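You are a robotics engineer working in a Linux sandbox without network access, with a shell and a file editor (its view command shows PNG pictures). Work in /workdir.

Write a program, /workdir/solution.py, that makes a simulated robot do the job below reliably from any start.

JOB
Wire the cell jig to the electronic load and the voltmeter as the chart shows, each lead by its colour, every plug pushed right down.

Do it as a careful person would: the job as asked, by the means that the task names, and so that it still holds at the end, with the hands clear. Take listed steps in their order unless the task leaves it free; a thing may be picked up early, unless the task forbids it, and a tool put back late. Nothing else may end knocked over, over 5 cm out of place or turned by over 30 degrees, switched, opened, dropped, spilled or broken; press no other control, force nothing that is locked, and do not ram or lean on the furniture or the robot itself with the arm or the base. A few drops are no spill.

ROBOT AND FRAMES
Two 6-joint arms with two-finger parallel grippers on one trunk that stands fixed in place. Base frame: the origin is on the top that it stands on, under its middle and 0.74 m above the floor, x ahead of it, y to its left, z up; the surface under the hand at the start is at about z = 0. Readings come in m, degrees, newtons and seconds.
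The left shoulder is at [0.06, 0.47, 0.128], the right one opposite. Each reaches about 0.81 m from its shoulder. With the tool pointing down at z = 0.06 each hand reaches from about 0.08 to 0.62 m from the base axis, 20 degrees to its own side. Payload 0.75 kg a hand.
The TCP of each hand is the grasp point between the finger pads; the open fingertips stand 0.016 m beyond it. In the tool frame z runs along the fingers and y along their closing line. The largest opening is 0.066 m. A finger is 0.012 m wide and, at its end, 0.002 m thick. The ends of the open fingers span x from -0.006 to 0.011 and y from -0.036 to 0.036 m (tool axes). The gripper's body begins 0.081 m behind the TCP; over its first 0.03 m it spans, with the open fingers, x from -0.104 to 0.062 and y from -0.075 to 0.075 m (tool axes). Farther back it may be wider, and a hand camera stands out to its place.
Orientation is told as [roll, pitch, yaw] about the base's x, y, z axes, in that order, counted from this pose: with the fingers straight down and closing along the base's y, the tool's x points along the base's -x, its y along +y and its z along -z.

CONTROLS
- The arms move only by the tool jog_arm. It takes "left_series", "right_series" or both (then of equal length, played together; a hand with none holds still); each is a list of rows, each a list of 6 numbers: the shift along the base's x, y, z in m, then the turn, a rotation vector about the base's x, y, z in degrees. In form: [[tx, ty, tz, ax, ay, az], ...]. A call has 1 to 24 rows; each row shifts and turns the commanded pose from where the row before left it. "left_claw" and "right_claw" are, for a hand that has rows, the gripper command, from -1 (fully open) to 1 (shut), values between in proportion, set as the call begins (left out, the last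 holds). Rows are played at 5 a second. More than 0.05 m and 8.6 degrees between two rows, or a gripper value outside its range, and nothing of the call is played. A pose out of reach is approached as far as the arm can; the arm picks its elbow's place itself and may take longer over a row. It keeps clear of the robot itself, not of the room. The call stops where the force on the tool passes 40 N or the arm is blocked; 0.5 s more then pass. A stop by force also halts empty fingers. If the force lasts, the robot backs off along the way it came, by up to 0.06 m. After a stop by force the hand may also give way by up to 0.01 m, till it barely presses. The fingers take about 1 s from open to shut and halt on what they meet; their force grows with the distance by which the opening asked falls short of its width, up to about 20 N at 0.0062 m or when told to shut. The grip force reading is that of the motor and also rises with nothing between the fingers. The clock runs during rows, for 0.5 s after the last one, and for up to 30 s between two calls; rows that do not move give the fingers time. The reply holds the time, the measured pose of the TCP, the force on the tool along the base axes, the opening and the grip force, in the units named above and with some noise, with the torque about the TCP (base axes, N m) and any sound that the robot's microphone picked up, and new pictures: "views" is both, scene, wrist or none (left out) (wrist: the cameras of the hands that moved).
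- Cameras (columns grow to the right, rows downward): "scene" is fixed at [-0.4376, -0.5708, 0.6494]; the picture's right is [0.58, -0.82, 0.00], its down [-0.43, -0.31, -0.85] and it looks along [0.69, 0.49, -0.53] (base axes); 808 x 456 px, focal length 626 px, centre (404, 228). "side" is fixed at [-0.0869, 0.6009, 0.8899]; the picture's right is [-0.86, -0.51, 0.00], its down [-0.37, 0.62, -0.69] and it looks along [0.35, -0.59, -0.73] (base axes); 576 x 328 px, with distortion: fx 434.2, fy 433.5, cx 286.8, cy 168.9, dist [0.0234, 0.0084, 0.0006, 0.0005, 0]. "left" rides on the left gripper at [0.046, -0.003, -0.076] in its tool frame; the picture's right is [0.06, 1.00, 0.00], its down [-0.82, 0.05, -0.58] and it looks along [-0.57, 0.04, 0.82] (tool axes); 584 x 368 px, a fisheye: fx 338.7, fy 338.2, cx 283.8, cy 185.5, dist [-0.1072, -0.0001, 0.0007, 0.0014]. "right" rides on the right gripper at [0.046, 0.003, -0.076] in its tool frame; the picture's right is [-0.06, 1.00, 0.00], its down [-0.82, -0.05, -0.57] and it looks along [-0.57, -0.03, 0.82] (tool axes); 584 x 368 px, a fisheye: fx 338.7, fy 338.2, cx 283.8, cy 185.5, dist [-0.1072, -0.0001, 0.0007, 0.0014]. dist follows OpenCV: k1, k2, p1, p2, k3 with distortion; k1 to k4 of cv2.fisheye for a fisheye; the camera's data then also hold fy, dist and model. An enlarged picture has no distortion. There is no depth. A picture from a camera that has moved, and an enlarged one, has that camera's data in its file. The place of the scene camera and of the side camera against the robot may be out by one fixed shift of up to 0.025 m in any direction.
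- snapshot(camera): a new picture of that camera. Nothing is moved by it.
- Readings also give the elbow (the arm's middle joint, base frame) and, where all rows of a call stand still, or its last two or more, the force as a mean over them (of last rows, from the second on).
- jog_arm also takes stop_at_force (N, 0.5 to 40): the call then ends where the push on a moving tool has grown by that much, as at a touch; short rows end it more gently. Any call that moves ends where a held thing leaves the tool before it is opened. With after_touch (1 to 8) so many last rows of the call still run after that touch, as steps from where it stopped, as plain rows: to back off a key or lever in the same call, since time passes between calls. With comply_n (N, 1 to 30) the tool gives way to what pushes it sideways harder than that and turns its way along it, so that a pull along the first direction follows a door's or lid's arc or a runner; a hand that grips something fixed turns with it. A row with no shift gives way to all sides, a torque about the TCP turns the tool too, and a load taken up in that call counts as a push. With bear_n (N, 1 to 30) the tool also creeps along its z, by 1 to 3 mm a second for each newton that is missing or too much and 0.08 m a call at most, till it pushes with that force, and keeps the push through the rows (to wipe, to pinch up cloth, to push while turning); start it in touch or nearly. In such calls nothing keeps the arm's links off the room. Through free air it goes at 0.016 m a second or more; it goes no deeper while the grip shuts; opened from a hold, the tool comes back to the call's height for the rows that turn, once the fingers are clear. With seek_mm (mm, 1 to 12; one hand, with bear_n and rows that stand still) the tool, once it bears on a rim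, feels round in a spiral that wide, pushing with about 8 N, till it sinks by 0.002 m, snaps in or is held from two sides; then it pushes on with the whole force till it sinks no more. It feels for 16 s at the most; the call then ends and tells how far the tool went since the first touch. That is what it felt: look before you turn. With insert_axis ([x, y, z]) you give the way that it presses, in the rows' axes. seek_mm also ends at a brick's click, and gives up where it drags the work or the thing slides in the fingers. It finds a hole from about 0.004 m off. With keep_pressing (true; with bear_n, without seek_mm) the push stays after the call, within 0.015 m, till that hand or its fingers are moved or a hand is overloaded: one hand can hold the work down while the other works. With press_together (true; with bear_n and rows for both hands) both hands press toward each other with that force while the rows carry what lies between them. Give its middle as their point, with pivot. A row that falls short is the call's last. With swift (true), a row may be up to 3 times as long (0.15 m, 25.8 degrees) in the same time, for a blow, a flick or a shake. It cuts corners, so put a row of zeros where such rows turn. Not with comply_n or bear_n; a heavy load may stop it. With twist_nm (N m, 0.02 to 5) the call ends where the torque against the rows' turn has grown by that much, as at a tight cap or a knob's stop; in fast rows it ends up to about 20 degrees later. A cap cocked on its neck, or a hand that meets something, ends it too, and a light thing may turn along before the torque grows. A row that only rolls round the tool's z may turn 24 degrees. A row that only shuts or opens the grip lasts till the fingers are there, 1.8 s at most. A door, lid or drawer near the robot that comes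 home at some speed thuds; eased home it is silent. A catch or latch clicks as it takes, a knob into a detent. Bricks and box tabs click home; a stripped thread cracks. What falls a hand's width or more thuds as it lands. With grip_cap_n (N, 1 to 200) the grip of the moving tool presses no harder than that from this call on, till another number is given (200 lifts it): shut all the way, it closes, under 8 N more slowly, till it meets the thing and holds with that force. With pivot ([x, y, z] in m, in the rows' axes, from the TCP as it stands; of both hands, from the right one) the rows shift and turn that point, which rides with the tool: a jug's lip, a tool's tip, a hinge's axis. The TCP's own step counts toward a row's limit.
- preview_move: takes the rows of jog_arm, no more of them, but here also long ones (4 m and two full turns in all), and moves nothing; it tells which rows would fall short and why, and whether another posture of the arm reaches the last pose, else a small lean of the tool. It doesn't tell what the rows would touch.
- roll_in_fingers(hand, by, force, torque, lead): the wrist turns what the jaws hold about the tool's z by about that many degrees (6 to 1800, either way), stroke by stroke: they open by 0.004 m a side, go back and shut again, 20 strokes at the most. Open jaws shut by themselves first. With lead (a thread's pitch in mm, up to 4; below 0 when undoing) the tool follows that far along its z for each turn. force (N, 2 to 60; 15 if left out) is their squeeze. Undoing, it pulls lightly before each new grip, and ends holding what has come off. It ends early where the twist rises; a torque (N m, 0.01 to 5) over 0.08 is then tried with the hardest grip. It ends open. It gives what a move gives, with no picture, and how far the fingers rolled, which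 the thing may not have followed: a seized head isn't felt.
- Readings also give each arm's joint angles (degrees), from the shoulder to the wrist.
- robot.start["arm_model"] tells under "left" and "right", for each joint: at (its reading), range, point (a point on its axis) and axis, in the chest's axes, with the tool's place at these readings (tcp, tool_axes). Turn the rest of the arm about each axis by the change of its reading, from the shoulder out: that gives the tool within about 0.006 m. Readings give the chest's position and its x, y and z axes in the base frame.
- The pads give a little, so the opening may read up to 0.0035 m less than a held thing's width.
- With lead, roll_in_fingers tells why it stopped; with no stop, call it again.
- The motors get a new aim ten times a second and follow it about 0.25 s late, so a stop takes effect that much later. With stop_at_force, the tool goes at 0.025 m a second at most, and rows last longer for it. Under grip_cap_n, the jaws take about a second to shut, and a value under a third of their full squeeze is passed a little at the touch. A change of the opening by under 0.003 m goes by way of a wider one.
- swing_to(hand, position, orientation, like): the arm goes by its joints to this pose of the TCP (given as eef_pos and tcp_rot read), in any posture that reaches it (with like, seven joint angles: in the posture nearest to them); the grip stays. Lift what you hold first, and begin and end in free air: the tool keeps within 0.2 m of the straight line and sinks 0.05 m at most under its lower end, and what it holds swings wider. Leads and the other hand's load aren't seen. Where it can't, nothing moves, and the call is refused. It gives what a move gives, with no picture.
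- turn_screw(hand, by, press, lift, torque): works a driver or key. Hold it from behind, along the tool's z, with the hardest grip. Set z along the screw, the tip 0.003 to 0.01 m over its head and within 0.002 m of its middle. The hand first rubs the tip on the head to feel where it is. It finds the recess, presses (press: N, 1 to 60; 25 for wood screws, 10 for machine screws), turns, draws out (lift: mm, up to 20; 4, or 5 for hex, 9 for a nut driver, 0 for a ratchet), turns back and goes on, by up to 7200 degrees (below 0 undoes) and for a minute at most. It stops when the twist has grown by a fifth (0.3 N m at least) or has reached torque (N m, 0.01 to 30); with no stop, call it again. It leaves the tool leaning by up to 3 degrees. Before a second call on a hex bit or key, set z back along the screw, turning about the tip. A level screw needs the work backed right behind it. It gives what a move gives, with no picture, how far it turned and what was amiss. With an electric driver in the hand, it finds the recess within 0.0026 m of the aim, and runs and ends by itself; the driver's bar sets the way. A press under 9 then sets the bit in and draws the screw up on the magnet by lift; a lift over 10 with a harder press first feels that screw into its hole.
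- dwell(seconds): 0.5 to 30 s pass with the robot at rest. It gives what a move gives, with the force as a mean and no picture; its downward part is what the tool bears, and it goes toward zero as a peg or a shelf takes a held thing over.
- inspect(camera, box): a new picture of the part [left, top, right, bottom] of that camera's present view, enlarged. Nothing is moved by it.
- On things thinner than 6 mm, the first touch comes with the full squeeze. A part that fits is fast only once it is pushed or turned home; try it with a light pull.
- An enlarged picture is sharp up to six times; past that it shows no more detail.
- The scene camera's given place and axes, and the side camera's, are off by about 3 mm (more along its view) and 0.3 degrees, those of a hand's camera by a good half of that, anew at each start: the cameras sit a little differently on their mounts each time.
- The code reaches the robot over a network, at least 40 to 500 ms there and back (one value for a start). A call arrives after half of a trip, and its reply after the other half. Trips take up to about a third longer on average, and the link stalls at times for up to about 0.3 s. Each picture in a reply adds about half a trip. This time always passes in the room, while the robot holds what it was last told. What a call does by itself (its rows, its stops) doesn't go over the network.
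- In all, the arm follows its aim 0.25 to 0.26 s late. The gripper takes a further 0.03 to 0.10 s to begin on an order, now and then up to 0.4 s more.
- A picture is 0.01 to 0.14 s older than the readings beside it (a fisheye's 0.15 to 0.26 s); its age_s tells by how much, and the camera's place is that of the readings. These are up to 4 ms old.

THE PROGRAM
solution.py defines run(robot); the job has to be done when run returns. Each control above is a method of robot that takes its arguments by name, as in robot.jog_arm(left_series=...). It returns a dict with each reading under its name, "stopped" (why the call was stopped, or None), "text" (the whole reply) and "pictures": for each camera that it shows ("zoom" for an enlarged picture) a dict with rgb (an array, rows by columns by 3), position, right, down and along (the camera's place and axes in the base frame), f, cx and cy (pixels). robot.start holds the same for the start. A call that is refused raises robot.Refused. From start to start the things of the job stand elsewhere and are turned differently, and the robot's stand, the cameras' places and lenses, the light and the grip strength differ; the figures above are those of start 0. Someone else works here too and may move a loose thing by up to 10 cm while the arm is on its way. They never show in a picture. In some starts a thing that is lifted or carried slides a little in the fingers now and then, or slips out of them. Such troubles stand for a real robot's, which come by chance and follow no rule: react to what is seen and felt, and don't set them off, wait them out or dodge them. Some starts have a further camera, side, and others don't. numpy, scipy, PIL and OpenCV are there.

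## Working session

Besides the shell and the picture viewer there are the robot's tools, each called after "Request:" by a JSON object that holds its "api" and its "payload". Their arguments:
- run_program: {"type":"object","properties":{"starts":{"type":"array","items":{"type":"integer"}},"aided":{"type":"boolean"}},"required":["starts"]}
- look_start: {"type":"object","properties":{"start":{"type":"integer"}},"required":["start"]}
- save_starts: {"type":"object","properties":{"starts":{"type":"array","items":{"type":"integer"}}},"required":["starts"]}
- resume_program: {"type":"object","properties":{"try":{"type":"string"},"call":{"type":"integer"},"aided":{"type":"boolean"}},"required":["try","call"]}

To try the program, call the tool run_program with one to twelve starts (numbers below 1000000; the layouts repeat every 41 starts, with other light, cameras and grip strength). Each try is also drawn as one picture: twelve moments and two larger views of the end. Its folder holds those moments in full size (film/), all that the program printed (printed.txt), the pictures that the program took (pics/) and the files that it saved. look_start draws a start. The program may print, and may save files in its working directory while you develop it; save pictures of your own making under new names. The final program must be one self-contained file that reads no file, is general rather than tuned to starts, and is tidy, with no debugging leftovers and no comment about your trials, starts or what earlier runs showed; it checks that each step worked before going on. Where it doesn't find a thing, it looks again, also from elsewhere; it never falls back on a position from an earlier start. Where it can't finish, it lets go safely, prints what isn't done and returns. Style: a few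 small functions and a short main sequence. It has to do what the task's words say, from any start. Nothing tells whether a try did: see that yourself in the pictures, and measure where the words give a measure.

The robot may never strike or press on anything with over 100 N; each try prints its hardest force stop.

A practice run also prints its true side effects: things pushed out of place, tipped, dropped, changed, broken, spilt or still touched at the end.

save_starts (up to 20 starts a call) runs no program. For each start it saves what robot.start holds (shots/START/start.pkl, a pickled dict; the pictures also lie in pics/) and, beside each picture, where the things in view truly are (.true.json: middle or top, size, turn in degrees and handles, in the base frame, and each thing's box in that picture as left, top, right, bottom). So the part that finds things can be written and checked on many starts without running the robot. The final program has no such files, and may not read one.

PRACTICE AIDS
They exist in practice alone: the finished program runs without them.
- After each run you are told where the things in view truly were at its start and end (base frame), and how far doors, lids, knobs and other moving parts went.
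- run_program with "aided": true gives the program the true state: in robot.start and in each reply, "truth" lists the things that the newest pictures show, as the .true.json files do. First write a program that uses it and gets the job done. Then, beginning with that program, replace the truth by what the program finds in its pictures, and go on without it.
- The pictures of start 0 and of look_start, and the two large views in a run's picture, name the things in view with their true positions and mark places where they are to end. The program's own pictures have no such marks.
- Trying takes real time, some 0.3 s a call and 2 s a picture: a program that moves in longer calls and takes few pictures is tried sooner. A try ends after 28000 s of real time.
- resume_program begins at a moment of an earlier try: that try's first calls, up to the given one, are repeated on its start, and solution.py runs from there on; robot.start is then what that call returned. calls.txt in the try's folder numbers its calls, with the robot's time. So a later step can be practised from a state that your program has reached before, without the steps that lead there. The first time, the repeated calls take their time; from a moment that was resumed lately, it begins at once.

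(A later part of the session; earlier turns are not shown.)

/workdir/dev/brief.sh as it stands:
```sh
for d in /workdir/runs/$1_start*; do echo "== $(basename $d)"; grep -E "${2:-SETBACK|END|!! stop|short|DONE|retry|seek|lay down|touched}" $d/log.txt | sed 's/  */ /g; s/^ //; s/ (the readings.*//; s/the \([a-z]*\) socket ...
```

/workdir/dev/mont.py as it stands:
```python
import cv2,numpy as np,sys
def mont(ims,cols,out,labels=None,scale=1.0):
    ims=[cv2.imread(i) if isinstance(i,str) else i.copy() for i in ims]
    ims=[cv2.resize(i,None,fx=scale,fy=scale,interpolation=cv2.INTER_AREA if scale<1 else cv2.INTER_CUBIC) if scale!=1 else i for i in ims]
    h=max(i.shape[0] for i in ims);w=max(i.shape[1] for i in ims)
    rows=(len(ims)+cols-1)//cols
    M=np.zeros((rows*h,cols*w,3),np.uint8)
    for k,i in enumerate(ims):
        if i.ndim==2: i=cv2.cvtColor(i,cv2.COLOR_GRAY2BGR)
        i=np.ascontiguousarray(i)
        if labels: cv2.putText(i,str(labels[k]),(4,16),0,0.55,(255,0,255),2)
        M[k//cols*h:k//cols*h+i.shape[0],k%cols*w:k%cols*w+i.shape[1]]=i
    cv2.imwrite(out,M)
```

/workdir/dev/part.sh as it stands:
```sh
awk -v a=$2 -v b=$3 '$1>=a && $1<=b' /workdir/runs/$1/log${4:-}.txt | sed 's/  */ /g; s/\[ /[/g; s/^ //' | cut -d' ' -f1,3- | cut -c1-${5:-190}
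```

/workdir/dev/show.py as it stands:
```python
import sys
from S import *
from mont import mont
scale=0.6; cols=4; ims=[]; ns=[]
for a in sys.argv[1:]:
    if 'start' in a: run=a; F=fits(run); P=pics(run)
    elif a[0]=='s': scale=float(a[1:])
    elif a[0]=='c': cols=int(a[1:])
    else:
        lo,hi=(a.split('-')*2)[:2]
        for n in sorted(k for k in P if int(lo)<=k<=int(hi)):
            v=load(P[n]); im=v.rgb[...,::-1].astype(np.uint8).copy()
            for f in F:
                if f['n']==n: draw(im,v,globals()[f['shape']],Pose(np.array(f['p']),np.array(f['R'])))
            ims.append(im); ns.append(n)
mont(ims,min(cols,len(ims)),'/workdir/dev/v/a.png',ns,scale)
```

Request:
{"api": "run_program", "payload": {"starts": [9,15,38,39,41,55], "aided": true}}

```text
start 9: the program ran to its end; ended at 535 s after 408 calls; force stops 0; side effects: none; picture: runs/020_start9/film.png
truly, at the start (base frame, m): red test lead middle [0.166, 0.096, 0.003]; red banana plug middle [0.167, 0.32, 0.007], turned -98.0 degrees; red banana plug middle [0.165, -0.127, 0.007], turned -99.0 degrees; black test lead middle [0.234, 0.02, 0.003]; black banana plug middle [0.253, 0.242, 0.007], turned -126.0 degrees; black banana plug middle [0.232, -0.203, 0.007], turned -103.0 degrees; yellow test lead middle [0.106, 0.03, 0.003]; yellow banana plug middle [0.115, 0.253, 0.007], turned -99.0 degrees; yellow banana plug middle [0.098, -0.194, 0.007], turned -101.0 degrees; blue test lead middle [0.215, 0.137, 0.003]; blue banana plug middle [0.234, 0.36, 0.007], turned -106.0 degrees; blue banana plug middle [0.197, -0.086, 0.007], turned -105.0 degrees; bench voltmeter middle [0.34, -0.167, 0.02], turned -96.0 degrees; electronic load middle [0.33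, 0.242, 0.023], turned -93.0 degrees; cell test jig middle [0.342, 0.025, 0.029], turned -90.0 degrees; wiring chart middle [0.532, 0.053, 0.133], turned -90.0 degrees
truly, at the end (base frame, m): red test lead middle [0.333, 0.156, 0.144]; red banana plug middle [0.289, 0.27, 0.058], turned -174.0 degrees; red banana plug middle [0.3, 0.091, 0.046], turned 0.0 degrees; black test lead middle [0.328, 0.1, 0.142]; black banana plug middle [0.286, 0.22, 0.058], turned -171.0 degrees; black banana plug middle [0.3, -0.041, 0.046], turned -2.0 degrees; yellow test lead middle [0.29, -0.078, 0.076]; yellow banana plug middle [0.3, 0.047, 0.046], turned 179.0 degrees; yellow banana plug middle [0.296, -0.187, 0.052], turned -4.0 degrees; blue test lead middle [0.284, -0.064, 0.062]; blue banana plug middle [0.3, 0.003, 0.046], turned 169.0 degrees; blue banana plug middle [0.301, -0.138, 0.052], turned -3.0 degrees; electronic load middle [0.329, 0.243, 0.023], turned -93.0 degrees; cell sensing card middle [0.283, 0.483, 0.026], turned -90.0 degrees; green terminal plug middle [0.225, 0.483, 0.019], turned -90.0 degrees; bench voltmeter middle [0.34, -0.167, 0.02], turned -96.0 degrees

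start 15: the program ran to its end; ended at 530 s after 402 calls; force stops 0; side effects: none; picture: runs/020_start15/film.png
truly, at the start (base frame, m): red test lead middle [0.135, 0.137, 0.003]; red banana plug middle [0.123, 0.36, 0.007], turned -89.0 degrees; red banana plug middle [0.134, -0.087, 0.007], turned -104.0 degrees; black test lead middle [0.244, 0.097, 0.003]; black banana plug middle [0.236, 0.32, 0.007], turned -95.0 degrees; black banana plug middle [0.252, -0.127, 0.007], turned -96.0 degrees; yellow test lead middle [0.078, 0.059, 0.003]; yellow banana plug middle [0.067, 0.282, 0.007], turned -94.0 degrees; yellow banana plug middle [0.089, -0.165, 0.007], turned -95.0 degrees; blue test lead middle [0.164, 0.043, 0.003]; blue banana plug middle [0.175, 0.266, 0.007], turned -100.0 degrees; blue banana plug middle [0.152, -0.18, 0.007], turned -100.0 degrees; electronic load middle [0.329, 0.275, 0.023], turned -93.0 degrees; cell test jig middle [0.342, 0.075, 0.029], turned -90.0 degrees; wiring chart middle [0.524, 0.075, 0.133], turned -90.0 degrees; bench voltmeter middle [0.343, -0.129, 0.02], turned -92.0 degrees
truly, at the end (base frame, m): red test lead middle [0.337, 0.198, 0.145]; red banana plug middle [0.289, 0.303, 0.058], turned -171.0 degrees; red banana plug middle [0.3, 0.141, 0.046], turned 22.0 degrees; black test lead middle [0.334, 0.143, 0.142]; black banana plug middle [0.285, 0.253, 0.058], turned 178.0 degrees; black banana plug middle [0.3, 0.009, 0.046], turned -6.0 degrees; yellow test lead middle [0.327, -0.038, 0.099]; yellow banana plug middle [0.3, 0.097, 0.046], turned 179.0 degrees; yellow banana plug middle [0.3, -0.153, 0.052], turned -2.0 degrees; blue test lead middle [0.365, -0.026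, 0.116]; blue banana plug middle [0.3, 0.053, 0.046], turned 159.0 degrees; blue banana plug middle [0.302, -0.103, 0.052], turned -3.0 degrees; electronic load middle [0.329, 0.276, 0.023], turned -93.0 degrees; cell sensing card middle [0.283, 0.533, 0.026], turned -90.0 degrees; green terminal plug middle [0.225, 0.533, 0.019], turned -90.0 degrees; cell sensing card middle [0.345, 0.533, 0.026], turned 90.0 degrees

start 38: the program ran to its end; ended at 514 s after 397 calls; force stops 0; side effects: none; picture: runs/020_start38/film.png
truly, at the start (base frame, m): red test lead middle [0.193, -0.051, 0.003]; red banana plug middle [0.166, 0.17, 0.007], turned -81.0 degrees; red banana plug middle [0.23, -0.272, 0.007], turned -135.0 degrees; black test lead middle [0.283, -0.142, 0.003]; black banana plug middle [0.284, 0.082, 0.007], turned -98.0 degrees; black banana plug middle [0.282, -0.365, 0.007], turned -99.0 degrees; yellow test lead middle [0.165, -0.05, 0.004]; yellow banana plug middle [0.218, 0.165, 0.007], turned -9.0 degrees; yellow banana plug middle [0.142, -0.269, 0.007], turned 175.0 degrees; blue test lead middle [0.216, -0.198, 0.003]; blue banana plug middle [0.236, 0.025, 0.007], turned -119.0 degrees; blue banana plug middle [0.197, -0.42, 0.007], turned -127.0 degrees; electronic load middle [0.38, 0.096, 0.023], turned -92.0 degrees; cell test jig middle [0.392, -0.125, 0.029], turned -90.0 degrees; wiring chart middle [0.576, -0.132, 0.133], turned -90.0 degrees; bench voltmeter middle [0.377, -0.344, 0.02], turned -86.0 degrees
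truly, at the end (base frame, m): red test lead middle [0.384, 0.002, 0.142]; red banana plug middle [0.339, 0.123, 0.058], turned 173.0 degrees; red banana plug middle [0.35, -0.058, 0.046], turned -22.0 degrees; black test lead middle [0.381, -0.055, 0.14]; black banana plug middle [0.337, 0.073, 0.058], turned 178.0 degrees; black banana plug middle [0.35, -0.191, 0.046], turned -7.0 degrees; yellow test lead middle [0.377, -0.243, 0.135]; yellow banana plug middle [0.35, -0.102, 0.046], turned 153.0 degrees; yellow banana plug middle [0.332, -0.368, 0.052], turned -28.0 degrees; blue test lead middle [0.314, -0.179, 0.076]; blue banana plug middle [0.35, -0.146, 0.046], turned 156.0 degrees; blue banana plug middle [0.332, -0.318, 0.052], turned -18.0 degrees; green terminal plug middle [0.275, 0.333, 0.019], turned -90.0 degrees; silver knob middle [0.21, 0.373, 0.014], turned 90.0 degrees; cell sensing card middle [0.333, 0.333, 0.026], turned -90.0 degrees; yellow blade fuse middle [0.275, 0.413, 0.018], turned -90.0 degrees

start 39: the program ran to its end; ended at 454 s after 376 calls; force stops 0; side effects: none; picture: runs/020_start39/film.png
truly, at the start (base frame, m): red test lead middle [0.299, 0.059, 0.003]; red banana plug middle [0.346, 0.276, 0.007], turned 110.0 degrees; red banana plug middle [0.247, -0.156, 0.007], turned 82.0 degrees; black test lead middle [0.335, -0.07, 0.003]; black banana plug middle [0.335, 0.153, 0.007], turned -171.0 degrees; black banana plug middle [0.335, -0.293, 0.007], turned -105.0 degrees; yellow test lead middle [0.194, -0.124, 0.003]; yellow banana plug middle [0.223, 0.098, 0.007], turned -105.0 degrees; yellow banana plug middle [0.166, -0.345, 0.007], turned -106.0 degrees; blue test lead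 middle [0.292, -0.052, 0.004]; blue banana plug middle [0.285, 0.167, 0.007], turned -62.0 degrees; blue banana plug middle [0.298, -0.272, 0.007], turned 178.0 degrees; cell test jig middle [0.442, -0.075, 0.029], turned -90.0 degrees; electronic load middle [0.434, 0.13, 0.023], turned -94.0 degrees; bench voltmeter middle [0.423, -0.296, 0.02], turned -89.0 degrees; wiring chart middle [0.624, -0.075, 0.133], turned -90.0 degrees
truly, at the end (base frame, m): red test lead middle [0.447, 0.043, 0.127]; red banana plug middle [0.394, 0.158, 0.058], turned 171.0 degrees; red banana plug middle [0.4, -0.009, 0.046], turned -12.0 degrees; black test lead middle [0.445, -0.017, 0.133]; black banana plug middle [0.391, 0.108, 0.058], turned 176.0 degrees; black banana plug middle [0.4, -0.141, 0.046], turned -1.0 degrees; yellow test lead middle [0.41, -0.199, 0.143]; yellow banana plug middle [0.4, -0.053, 0.046], turned 159.0 degrees; yellow banana plug middle [0.382, -0.322, 0.052], turned -6.0 degrees; blue test lead middle [0.423, -0.195, 0.155]; blue banana plug middle [0.4, -0.097, 0.046], turned 161.0 degrees; blue banana plug middle [0.381, -0.272, 0.052], turned -26.0 degrees; silver knob middle [0.26, 0.423, 0.014], turned 90.0 degrees; green terminal plug middle [0.325, 0.383, 0.019], turned -90.0 degrees; cell sensing card middle [0.383, 0.383, 0.026], turned -90.0 degrees; yellow blade fuse middle [0.325, 0.463, 0.018], turned -90.0 degrees

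start 41: the program ran to its end; ended at 461 s after 313 calls; force stops 1, the hardest at 40 N; side effects: none; picture: runs/020_start41/film.png
truly, at the start (base frame, m): red test lead middle [0.198, -0.003, 0.004]; red banana plug middle [0.243, 0.216, 0.007], turned -69.0 degrees; red banana plug middle [0.14, -0.218, 0.007], turned 117.0 degrees; black test lead middle [0.235, -0.12, 0.003]; black banana plug middle [0.235, 0.103, 0.007], turned -178.0 degrees; black banana plug middle [0.235, -0.343, 0.007], turned -119.0 degrees; yellow test lead middle [0.126, -0.009, 0.003]; yellow banana plug middle [0.166, 0.211, 0.007], turned -108.0 degrees; yellow banana plug middle [0.085, -0.229, 0.007], turned -109.0 degrees; blue test lead middle [0.178, -0.166, 0.003]; blue banana plug middle [0.194, 0.043, 0.007], turned 154.0 degrees; blue banana plug middle [0.166, -0.379, 0.007], turned 152.0 degrees; red clock module middle [0.345, 0.413, 0.016], turned 90.0 degrees; monitor board leaflet middle [0.516, 0.605, 0.133], turned -90.0 degrees; blue relay middle [0.283, 0.413, 0.024], turned -90.0 degrees; cell sensing card middle [0.345, 0.333, 0.026], turned 90.0 degrees
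truly, at the end (base frame, m): red test lead middle [0.268, -0.13, 0.039]; red banana plug middle [0.213, 0.048, 0.007], turned 49.0 degrees; red banana plug middle [0.171, -0.232, 0.008], turned -8.0 degrees; black test lead middle [0.347, -0.075, 0.135]; black banana plug middle [0.292, 0.043, 0.058], turned -176.0 degrees; black banana plug middle [0.3, -0.191, 0.046], turned -8.0 degrees; yellow test lead middle [0.126, -0.009, 0.003]; yellow banana plug middle [0.166, 0.211, 0.007], turned -108.0 degrees; yellow banana plug middle [0.085, -0.229, 0.007], turned -109.0 degrees; blue test lead middle [0.231, -0.249, 0.039]; blue banana plug middle [0.3, -0.147, 0.046], turned 157.0 degrees; blue banana plug middle [0.166, -0.418, 0.007], turned 15.0 degrees; cell sensing card middle [0.283, 0.333, 0.026], turned -90.0 degrees; green terminal plug middle [0.225, 0.333, 0.019], turned -90.0 degrees; yellow blade fuse middle [0.225, 0.413, 0.018], turned -90.0 degrees; silver knob middle [0.16, 0.373, 0.014], turned 90.0 degrees
Not done: the red socket of the load has no plug pushed right down.
Not done: the red socket of the jig has no plug pushed right down.
Not done: the yellow socket of the jig has no plug pushed right down.
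Not done: the blue socket of the voltmeter has no plug pushed right down.
Not done: the yellow socket of the voltmeter has no plug pushed right down.

start 55: the program ran to its end; ended at 760 s after 497 calls; force stops 0; side effects: none; picture: runs/020_start55/film.png
truly, at the start (base frame, m): red test lead middle [0.151, 0.145, 0.003]; red banana plug middle [0.154, 0.368, 0.007], turned -98.0 degrees; red banana plug middle [0.149, -0.079, 0.007], turned -99.0 degrees; black test lead middle [0.242, 0.194, 0.003]; black banana plug middle [0.233, 0.417, 0.007], turned -95.0 degrees; black banana plug middle [0.25, -0.029, 0.007], turned -96.0 degrees; yellow test lead middle [0.073, 0.07, 0.003]; yellow banana plug middle [0.101, 0.292, 0.007], turned -105.0 degrees; yellow banana plug middle [0.045, -0.152, 0.007], turned -106.0 degrees; blue test lead middle [0.204, 0.152, 0.003]; blue banana plug middle [0.2, 0.375, 0.007], turned -96.0 degrees; blue banana plug middle [0.208, -0.072, 0.007], turned -97.0 degrees; bench voltmeter middle [0.334, -0.143, 0.02], turned -99.0 degrees; cell test jig middle [0.342, 0.075, 0.029], turned -90.0 degrees; electronic load middle [0.343, 0.274, 0.023], turned -92.0 degrees; wiring chart middle [0.531, 0.094, 0.133], turned -91.0 degrees
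truly, at the end (base frame, m): red test lead middle [0.349, 0.25, 0.127]; red banana plug middle [0.302, 0.301, 0.058], turned -70.0 degrees; red banana plug middle [0.3, 0.141, 0.046], turned 17.0 degrees; black test lead middle [0.349, 0.126, 0.132]; black banana plug middle [0.3, 0.251, 0.058], turned 179.0 degrees; black banana plug middle [0.3, 0.009, 0.046], turned -7.0 degrees; yellow test lead middle [0.315, -0.043, 0.146]; yellow banana plug middle [0.3, 0.097, 0.046], turned 180.0 degrees; yellow banana plug middle [0.288, -0.164, 0.052], turned 4.0 degrees; blue test lead middle [0.304, -0.016, 0.085]; blue banana plug middle [0.3, 0.053, 0.046], turned 170.0 degrees; blue banana plug middle [0.295, -0.115, 0.052], turned 5.0 degrees; electronic load middle [0.343, 0.274, 0.023], turned -92.0 degrees; cell sensing card middle [0.283, 0.533, 0.026], turned -90.0 degrees; green terminal plug middle [0.225, 0.533, 0.019], turned -90.0 degrees; bench voltmeter middle [0.333, -0.145, 0.02], turned -98.0 degrees
```

```bash
cd /workdir; sh dev/brief.sh 020 'SETBACK|END|!! stop|retry|seek|lay down|touched|out of reach' 110
```

```text
== 020_start15
81 touched [-6.8 7.6 11.6]
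262 touched [-1.8 2.1 18.8]
268 lay down at [130.0 330.0 6.9] ypr[114 0.0 0.0]
402 END wall 1201 cpu 41
== 020_start38
86 touched [-9.6 18.1 14.5]
323 touched [ 1.8 -5.4 8.8]
397 END wall 1224 cpu 44
== 020_start39
257 touched [2.8 1.7 8.9]
376 END wall 1059 cpu 33
== 020_start41
37 touched [-2. -1.1 14. ]
68 retry: regrip
84 mv r 6 [297.9 -165.0 58.1] trail [8.4 9.3 31.2] F [ 0.5 -1.7 0.4] w 0.0 q [ 78 20 121 -69 67 133] !! the fo
84 retry: the right arm did not get where it was sent
87 SETBACK could not line the plug up with black jig
150 SETBACK lost sight of the black plug
161 SETBACK lost sight of the black plug
175 touched [-5. -5.7 10.2]
265 mv r 7 [189.2 -400.8 92.2] trail [8.7 -18.0 29.1] F [5.1 5.4 0.3] w 40.0 q [ 38 -17 139 -7 82 -46] !! None
268 mv r 7 [176.1 -385.7 50.4] trail [6.9 -5.4 21.8] F [1.1 1.1 5.3] w 27.7 q [ 38 -15 145 -2 69 -47] !! None 
270 mv r 6 [176.0 -385.9 50.1] trail [10.3 -9.7 37.1] F [0.6 1. 4.4] w 27.7 q [ 38 -15 145 -2 69 -47] !! None 
272 mv r 6 [175.8 -386.0 49.9] trail [10.1 -9.9 36.9] F [1. 1.5 3.8] w 27.7 q [ 38 -15 145 -2 69 -47] !! None 
274 mv r 6 [175.3 -386.5 49.7] trail [9.6 -10.4 36.7] F [0. 0.2 3.7] w 27.7 q [ 38 -15 145 -2 69 -47] !! None 
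276 mv r 6 [175.2 -386.6 49.6] trail [9.9 -10.2 36.8] F [-0.2 1.3 4.6] w 27.7 q [ 38 -15 145 -2 69 -47] !! Non
279 SETBACK the fingers did not get round the blue plug
285 SETBACK there is no room to grip the plug
290 mv r 7 [187.4 -402.8 96.9] trail [7.7 -25.6 31.3] F [0.6 1.3 4.4] w 40.0 q [ 43 -18 139 -11 83 -40] !! Non
292 SETBACK the right arm did not get where it was sent
298 SETBACK there is no room to grip the plug
303 mv r 6 [193.6 -396.5 89.6] trail [4.2 -16.7 25.7] F [0.7 0.4 5.8] w 40.0 q [ 38 -13 137 -7 83 -53] !! None
308 mv r 4 [170.4 -375.3 18.5] trail [5.5 0.2 6.3] F [ 2.3 -3. 31.4] w 26.6 q [ 40 -5 145 1 64 -56] !! None No
308 touched [ 2.3 -3. 31.4]
312 SETBACK the fingers did not get round the blue plug
313 END wall 940 cpu 50
== 020_start55
32 touched [-3. -7.8 22.2]
35 touched [ 0.3 -2.6 13.2]
38 touched [ 0.3 -3.4 10.2]
136 touched [ 1. -3.5 17.4]
139 touched [-0.7 -2.5 11.3]
142 touched [-2.5 4.4 12.5]
285 touched [ 2.4 -1.2 15.9]
288 touched [-0.3 -0.6 11.3]
291 touched [ 3.7 -2.3 16.9]
294 touched [ 1.1 -0.9 9. ]
307 retry: lost sight of the red ring
320 retry: lost sight of the red ring
329 retry: lost sight of the red ring
342 retry: lost sight of the red ring
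355 retry: lost sight of the red ring
356 lay down at [160.0 330.0 6.9] ypr[126 0.0 0.0]
361 SETBACK the plug did not go home in red load
375 touched [ 0.6 -2. 14.6]
424 touched [ 0.2 -4.7 15.9]
427 touched [ 0.5 -2.3 11.9]
497 END wall 1622 cpu 53
== 020_start9
194 seek 10 None ['[0.0, -0.0008, -0.0002]']
408 END wall 1268 cpu 42
```

View /workdir/runs/020_start41/film.png

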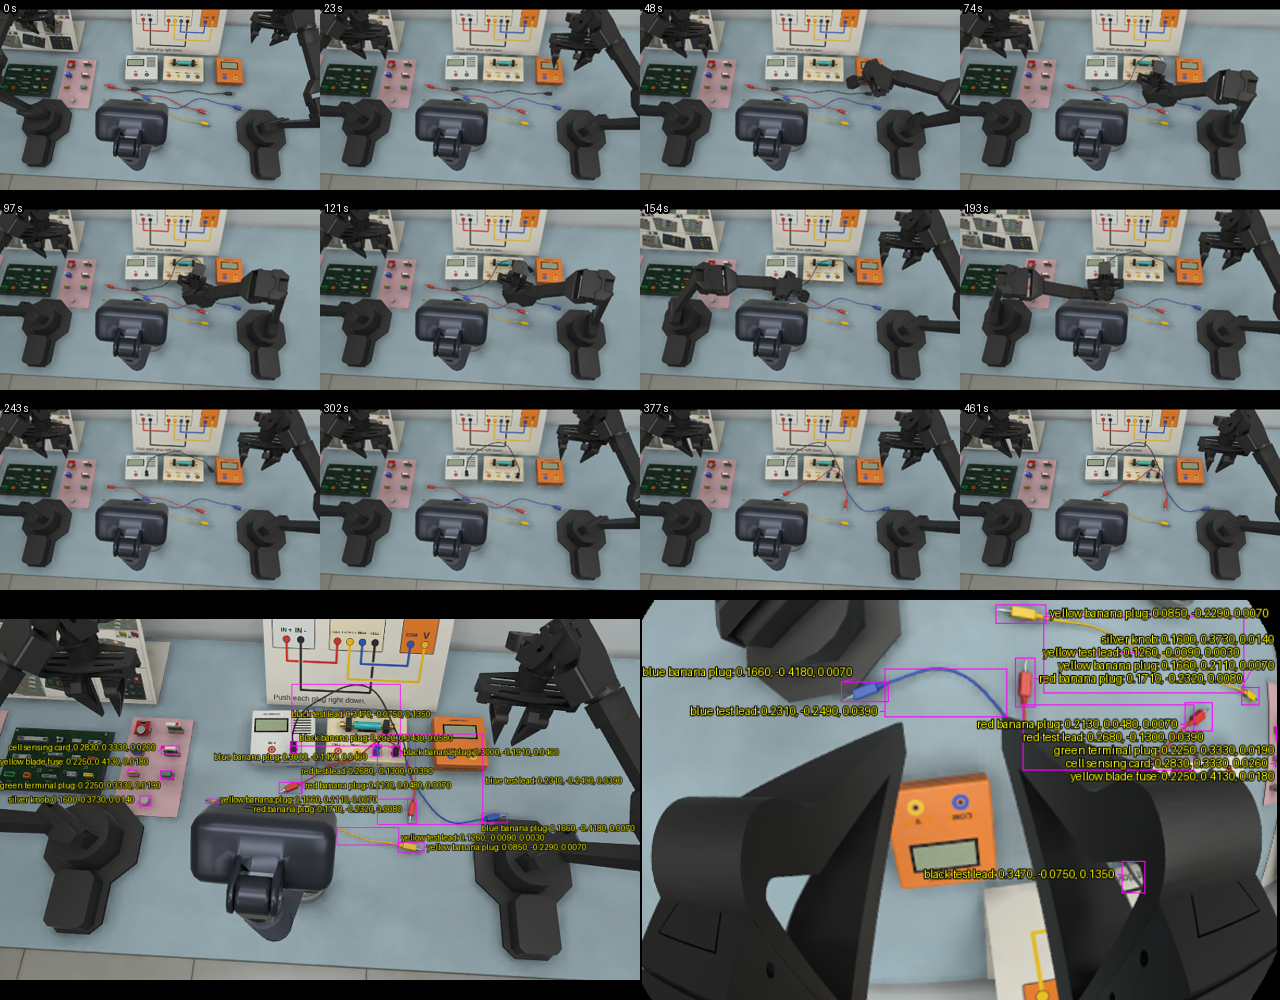

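```bash
cd /workdir && sh dev/part.sh 020_start41 40 87 2 175 | grep -v track | sed 's/ q \[.*\] !!/ !!/; s/ q \[[-0-9 ]*\]$//; s/ w 13.0//'; cd dev; python show.py 020_start41 42-70 s0.4 c6
```

```text
40 mv r 3 [241.4 -322.4 19.2] trail [-2.6 -6.1 2.5] F [-3.8 -6.9 5. ] w 28.1
41 lying q0.79 [245.7 -329.2 7.4] ypr[-82 -4.3 0.1] fingertip at [1.8 -1.2 -1.4] F [-3.8 -6.9 5. ] TRUE [0.235, -0.343, 0.007] tilt 90
42 mv r 1 [240.5 -321.7 18.4] trail [-3.5 -5.4 1.7] F [-3.1 -5.9 1.9]
42 closed miss [1.8 -1.2 0.6]
43 mv r 6 [236.9 -320.5 102.3] trail [-2.1 -5.6 -4.0] F [0.4 0. -7.6]
44 held q0.26 tip[5.4 0.4 -1.1] ypr[2 3.9 0.1]
44 insert the black socket of the jig cost 1.2 az -10 easiest 0.2
45 mv r 18 [212.0 -176.3 114.3] trail [0.3 -5.9 0.2] F [-0.1 -4.7 0.9]
46 ins q0.99 tip [-73.5 -34.6 38.7] tilt [0.5 0.2] held q0.25 tip[5.1 0.3 -1.9] ypr[1 0.5 -0.0] F [-0.1 -4.7 0.9] TRUE [0.233, -0.205, 0.096] tilt 34
47 mv r 5 [247.6 -150.8 87.7] trail [-1.8 -8.1 -1.0] F [-1.3 -8.6 2. ]
48 ins q0.79 tip [-45.2 0.2 11.5] tilt [-0.1 -0.1] held q0.22 tip[5.0 0.1 -2.5] ypr[1 0.5 -0.0] F [-1.3 -8.6 2. ] TRUE [0.269, -0.18, 0.07] tilt 35
49 mv r 5 [292.3 -156.7 88.3] trail [-1.3 -4.0 -5.5] F [-0.1 10.3 -4.4]
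50 ins q0.91 tip [-0.6 8.8 11.1] tilt [-0.3 0.9] held q0.26 tip[5.0 0.3 -2.5] ypr[1 0.5 -0.0] F [-0.1 10.3 -4.4] TRUE [0.313, -0.186, 0.07] tilt 35
51 mv r 3 [291.6 -164.2 82.4] trail [-1.1 -2.2 2.5] F [-0.2 -1.9 2.3]
52 ins q0.94 tip [1.4 0.3 5.4] tilt [0.1 0.3] held q0.26 tip[5.0 0.3 -2.5] ypr[1 0.5 -0.0] F [-0.2 -1.9 2.3] TRUE [0.313, -0.194, 0.065] tilt 35
53 mv r 4 [291.8 -164.2 74.1] trail [0.4 -2.5 3.6] F [-0.7 0.3 5.4]
54 ins q0.87 tip [1.7 -0.1 -2.4] tilt [0.1 0.4] held q0.17 tip[5.2 0.2 -2.5] ypr[2 0.5 -0.0] F [-0.7 0.3 5.4] TRUE [0.313, -0.195, 0.057] tilt 36
55 mv r 4 [292.7 -164.1 71.5] trail [2.3 -4.0 5.3] F [0.6 -2.5 7.4]
56 ins q0.86 tip [3.0 0.1 -5.1] tilt [0.5 0.1] held q0.16 tip[5.1 0.3 -2.5] ypr[2 0.5 -0.0] F [0.6 -2.5 7.4] TRUE [0.315, -0.195, 0.056] tilt 39
57 mv r 4 [293.5 -164.3 68.6] trail [2.7 -2.5 7.1] F [2.1 -3.8 9.1]
58 mv r 3 [293.9 -164.0 67.8] trail [3.6 -2.1 10.3] F [-0.6 -3.1 13.5]
59 mv r 3 [294.7 -164.0 67.0] trail [4.9 -1.4 13.5] F [-0.7 0.3 17. ]
60 mv r 3 [297.0 -164.7 65.2] trail [8.9 -1.8 15.7] F [1.3 -0.8 19. ]
61 mv r 4 [299.1 -166.1 61.3] trail [14.5 -3.5 15.8] F [6.4 -0.3 18.7]
62 mv r 4 [298.4 -165.8 59.4] trail [19.1 -4.6 18.2] F [10. -2.7 18.1]
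63 mv r 4 [297.6 -165.6 58.4] trail [22.9 -5.1 21.5] F [12.9 3.1 22.4]
64 mv r 4 [297.6 -165.6 58.4] trail [26.6 -5.7 25.2] F [14.4 -2.5 25.9]
65 mv r 3 [297.6 -165.6 58.4] trail [30.4 -7.0 24.6] F [16.3 -2.8 24.6]
66 mv r 3 [297.5 -165.5 58.4] trail [34.1 -7.8 25.7] F [18.7 -0.9 24.8]
66 pushed [18.7 -0.9 24.8] False
67 mv r 7 [297.3 -166.9 59.3] trail [-0.1 -1.5 -1.1] F [2.3 7.2 -2.9]
68 retry: regrip
69 mv r 1 [297.1 -168.1 58.7] trail [-0.3 -2.7 -1.7] F [1.3 7.2 -2.2] w 27.7
70 mv r 4 [295.7 -169.3 61.5] trail [-0.4 -6.2 -8.0] F [0.9 -0.9 -6.5] w 27.7
71 mv r 3 [296.0 -167.3 68.2] trail [-1.2 -6.9 -7.5] F [0.4 -0.4 -6.5] w 27.7
72 mv r 3 [296.2 -166.5 68.2] trail [-1.2 -6.0 -0.0] F [-1.7 -8.2 2.1] w 27.7
73 mv r 1 [296.3 -166.0 67.9] trail [-1.1 -5.5 -0.3] F [-1.7 -6.9 2.9] w 0.0
74 mv r 4 [295.9 -165.8 64.3] trail [-1.0 -2.6 1.7] F [-1.2 -3.5 3.5] w 0.0
75 mv r 3 [296.3 -165.2 60.1] trail [-1.3 -1.5 1.4] F [-0.2 1.2 2.7] w 0.0
76 mv r 3 [296.9 -166.0 58.1] trail [-1.3 -1.0 3.3] F [-0.5 1.5 3.2] w 0.0
77 mv r 3 [298.1 -164.8 58.0] trail [-0.1 0.7 7.1] F [0.4 1. 7.6] w 0.0
78 mv r 3 [298.6 -164.4 57.9] trail [1.5 2.7 10.9] F [-0.8 -2.6 14.8] w 0.0
79 mv r 3 [298.7 -164.3 57.7] trail [3.3 4.8 14.5] F [-0.1 4.5 17.3] w 0.0
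80 mv r 3 [298.5 -165.3 57.7] trail [4.9 5.6 18.3] F [0.2 -1.8 20.8] w 0.0
81 mv r 3 [298.5 -165.4 57.7] trail [6.4 6.5 22.2] F [0. -2.3 26.1] w 0.0
82 mv r 3 [298.5 -165.4 57.7] trail [8.2 7.4 25.4] F [0. -0.4 30.7] w 0.0
83 mv r 4 [296.5 -166.2 57.9] trail [7.3 5.4 20.0] F [1.3 1. 24.8] w 0.0
84 mv r 6 [297.9 -165.0 58.1] trail [8.4 9.3 31.2] F [0.5 -1.7 0.4] w 0.0 !! stopped in row 6 (right hand): the force on the tool passed its limit at 
84 retry: the right arm did not get where it was sent
85 mv r 2 [297.4 -167.3 75.8] trail [-0.5 -2.3 -7.3] F [0.9 0.4 -6.3] w 0.0
86 mv r 1 [297.4 -167.1 76.9] trail [-0.5 -2.1 -6.2] F [-1. 0. -5.8] w 28.1
87 mv r 4 [298.1 -163.7 162.1] trail [0.2 1.3 -7.9] F [0.7 0.1 -6.9] w 28.1
87 SETBACK could not line the plug up with the black socket of the jig
```

View /workdir/dev/v/a.png

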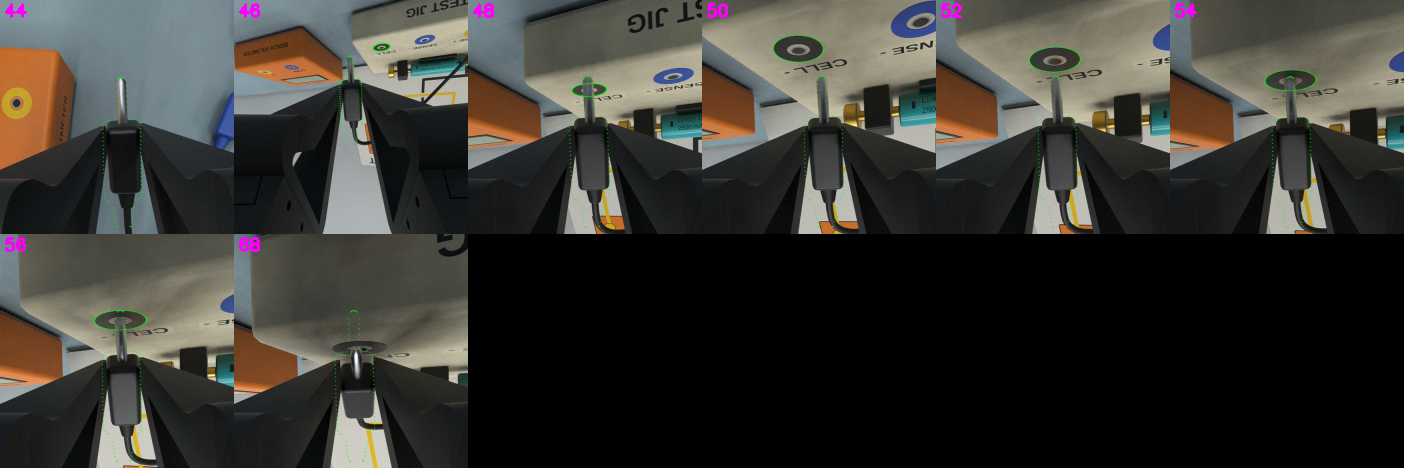

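```bash
cd /workdir && sh dev/part.sh 020_start55 276 308 2 175 | sed 's/ q \[.*\] !!/ !!/; s/ w 13.0//' | grep -v "track plug"; cd dev; python show.py 020_start55 279-283 297-320 s0.4 c6
```

```text
276 mv l 2 [199.4 328.7 342.8] trail [2.4 -1.3 2.8] F [6. -3.5 6.5] w 66.0 q [-38 -21 89 -8 120 -42]
277 plugs red [155.9 359.2 7.0] 149
277 option the red socket of the load left 1.8 1.8
277 pick left cost 1.0 (121, -16, 0, False) [155.9 359.2 7.0]
278 mv l 8 [159.1 352.0 128.5] trail [-2.4 -1.2 4.8] F [0.2 -0.1 3.2] w 66.0 q [-49 -14 130 -1 94 -1]
279 lying q0.82 [149.8 361.4 -4.0] ypr[147 3.9 -2.7] fingertip at [-13.3 -4.7 118.4] F [0.2 -0.1 3.2] TRUE [0.14, 0.367, 0.007] tilt 90
279 pick left cost 0.5 (121, -8, 0, False) [149.8 361.4 7.0]
280 mv l 6 [153.0 358.7 64.4] trail [-1.7 -1.2 6.6] F [1.3 -1.1 3.7] w 39.9 q [-47 -10 140 -2 77 -5]
281 lying q0.83 [146.2 361.0 -2.9] ypr[147 4.2 -2.5] fingertip at [-3.8 -5.4 53.3] F [1.3 -1.1 3.7] TRUE [0.14, 0.367, 0.007] tilt 90
282 mv l 1 [153.0 358.8 63.7] trail [-1.7 -1.1 5.9] F [0.5 -1. 4.6] w 27.9 q [-47 -10 140 -2 77 -5]
283 mv l 5 [151.4 358.3 26.4] trail [-0.6 0.6 4.9] F [1.7 0. 4.1] w 27.9 q [-47 -4 143 -3 68 -5]
284 lying q0.75 [143.8 361.2 -2.2] ypr[147 3.7 -2.6] fingertip at [-1.4 -3.8 14.6] F [1.7 0. 4.1] TRUE [0.14, 0.367, 0.007] tilt 90
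285 mv l 4 [150.0 355.1 11.8] trail [-0.1 -0.1 7.1] F [2.4 -1.2 15.9] w 27.9 q [-48 -1 144 -3 64 -6]
285 touched [2.4 -1.2 15.9]
286 mv l 2 [148.7 355.2 18.0] trail [-5.0 3.9 2.4] F [-0.4 -0.9 -7.1] w 27.9 q [-48 -2 144 -3 66 -6]
287 lying q0.80 [143.3 361.0 -1.9] ypr[147 3.4 -1.2] fingertip at [-0.9 0.6 6.1] F [-0.4 -0.9 -7.1] TRUE [0.14, 0.367, 0.007] tilt 90
288 mv l 3 [149.2 355.0 11.9] trail [-1.2 -1.2 7.4] F [-0.3 -0.6 11.3] w 27.6 q [-48 -1 144 -3 64 -6]
288 touched [-0.3 -0.6 11.3]
289 mv l 2 [148.8 356.5 15.5] trail [-5.0 4.3 2.4] F [0.7 0.1 -6. ] w 27.9 q [-48 -2 144 -3 65 -5]
290 lying q0.75 [143.3 361.1 -1.9] ypr[147 3.6 -1.5] fingertip at [-0.2 -0.5 3.7] F [0.7 0.1 -6. ] TRUE [0.14, 0.367, 0.007] tilt 90
291 mv l 3 [149.6 355.6 11.8] trail [-0.4 -0.2 7.3] F [3.7 -2.3 16.9] w 27.9 q [-48 -1 144 -3 64 -5]
291 touched [3.7 -2.3 16.9]
292 mv l 2 [148.5 356.9 17.5] trail [-5.2 5.0 1.5] F [-0.5 -0.7 -6.5] w 27.9 q [-48 -2 144 -3 66 -5]
293 lying q0.75 [143.4 361.2 -2.0] ypr[147 3.5 -1.6] fingertip at [0.2 -0.7 5.8] F [-0.5 -0.7 -6.5] TRUE [0.14, 0.367, 0.007] tilt 90
294 mv l 3 [149.4 356.1 12.0] trail [-0.8 1.0 6.7] F [1.1 -0.9 9. ] w 27.9 q [-48 -1 144 -3 64 -5]
294 touched [1.1 -0.9 9. ]
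295 mv l 2 [149.8 355.9 15.6] trail [-4.1 4.7 2.9] F [0.5 1.3 -7.5] w 27.9 q [-48 -2 144 -3 65 -5]
296 lying q0.75 [143.3 361.0 -2.1] ypr[147 3.3 -1.1] fingertip at [-1.2 -0.4 3.5] F [0.5 1.3 -7.5] TRUE [0.14, 0.367, 0.007] tilt 90
297 mv l 1 [150.0 355.6 16.0] trail [-3.9 4.4 3.3] F [-0.7 2. -0.2] w 12.9 q [-48 -2 144 -3 65 -5]
297 closed w 12.9 miss [-1.2 -0.4 5.5]
298 mv l 7 [147.4 355.4 104.6] trail [-4.2 2.7 2.0] F [0.5 -1.9 -6.8] w 12.9 q [-48 -16 136 -3 87 -7]
299 held q0.16 tip[3.4 0.8 4.2] ypr[0 15.1 0.0]
299 insert the red socket of the load cost 2.5 az 15 easiest 0.4
300 mv l 19 [158.8 259.6 130.1] trail [-1.8 1.4 4.8] F [-0.3 -2.8 2.3] w 12.9 q [-108 3 136 52 94 -146]
301 track ring red 0.98 [302.2 286.1 40.6] ypr[0 -1.0 -3.1] moved [-5.5 -12.3 -5.4]
301 ins q0.98 tip [-130.8 10.2 54.8] tilt [-11.4 4.8] held q0.25 tip[3.3 0.7 4.9] ypr[1 27.2 0.1] F [-0.3 -2.8 2.3] TRUE [0.185, 0.275, 0.128] tilt 49
302 mv l 7 [224.7 266.8 85.7] trail [-2.1 0.8 5.9] F [-0.7 0.4 2.3] w 12.9 q [-96 17 142 68 88 -165]
303 track ring red 0.70 [298.5 289.8 39.9] ypr[-0 -0.3 -2.9] moved [-3.7 3.7 -0.8]
303 ins q0.70 tip [-56.0 -5.5 12.9] tilt [0.2 -0.3] held q0.22 tip[3.3 0.6 5.0] ypr[1 27.3 0.1] F [-0.7 0.4 2.3] TRUE [0.252, 0.28, 0.089] tilt 61
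304 mv l 6 [277.5 283.7 80.3] trail [-2.3 -0.8 2.7] F [-0.4 -3.7 0.2] w 12.9 q [-84 17 145 80 84 -167]
305 track ring red 0.53 [295.2 289.7 41.3] ypr[-0 -0.3 -2.9] moved [-3.2 -0.1 1.4]
305 ins q0.53 tip [2.2 -3.7 7.0] tilt [0.2 -0.6] held q0.21 tip[3.3 0.6 5.0] ypr[1 27.3 0.1] F [-0.4 -3.7 0.2] TRUE [0.304, 0.297, 0.084] tilt 61
306 mv l 2 [275.1 286.4 75.2] trail [-1.3 -1.1 4.0] F [0.9 -1.4 3.1] w 12.9 q [-84 18 146 79 84 -168]
307 track ring red 0.00 [296.2 294.5 36.3] ypr[-0 -0.3 -2.9] moved [0.9 4.8 -5.0]
307 retry: lost sight of the red ring
308 mv l 2 [275.0 285.8 96.4] trail [-1.4 -1.7 0.2] F [0.8 -3.2 -6.7] w 12.9 q [-84 13 146 79 85 -162]
```

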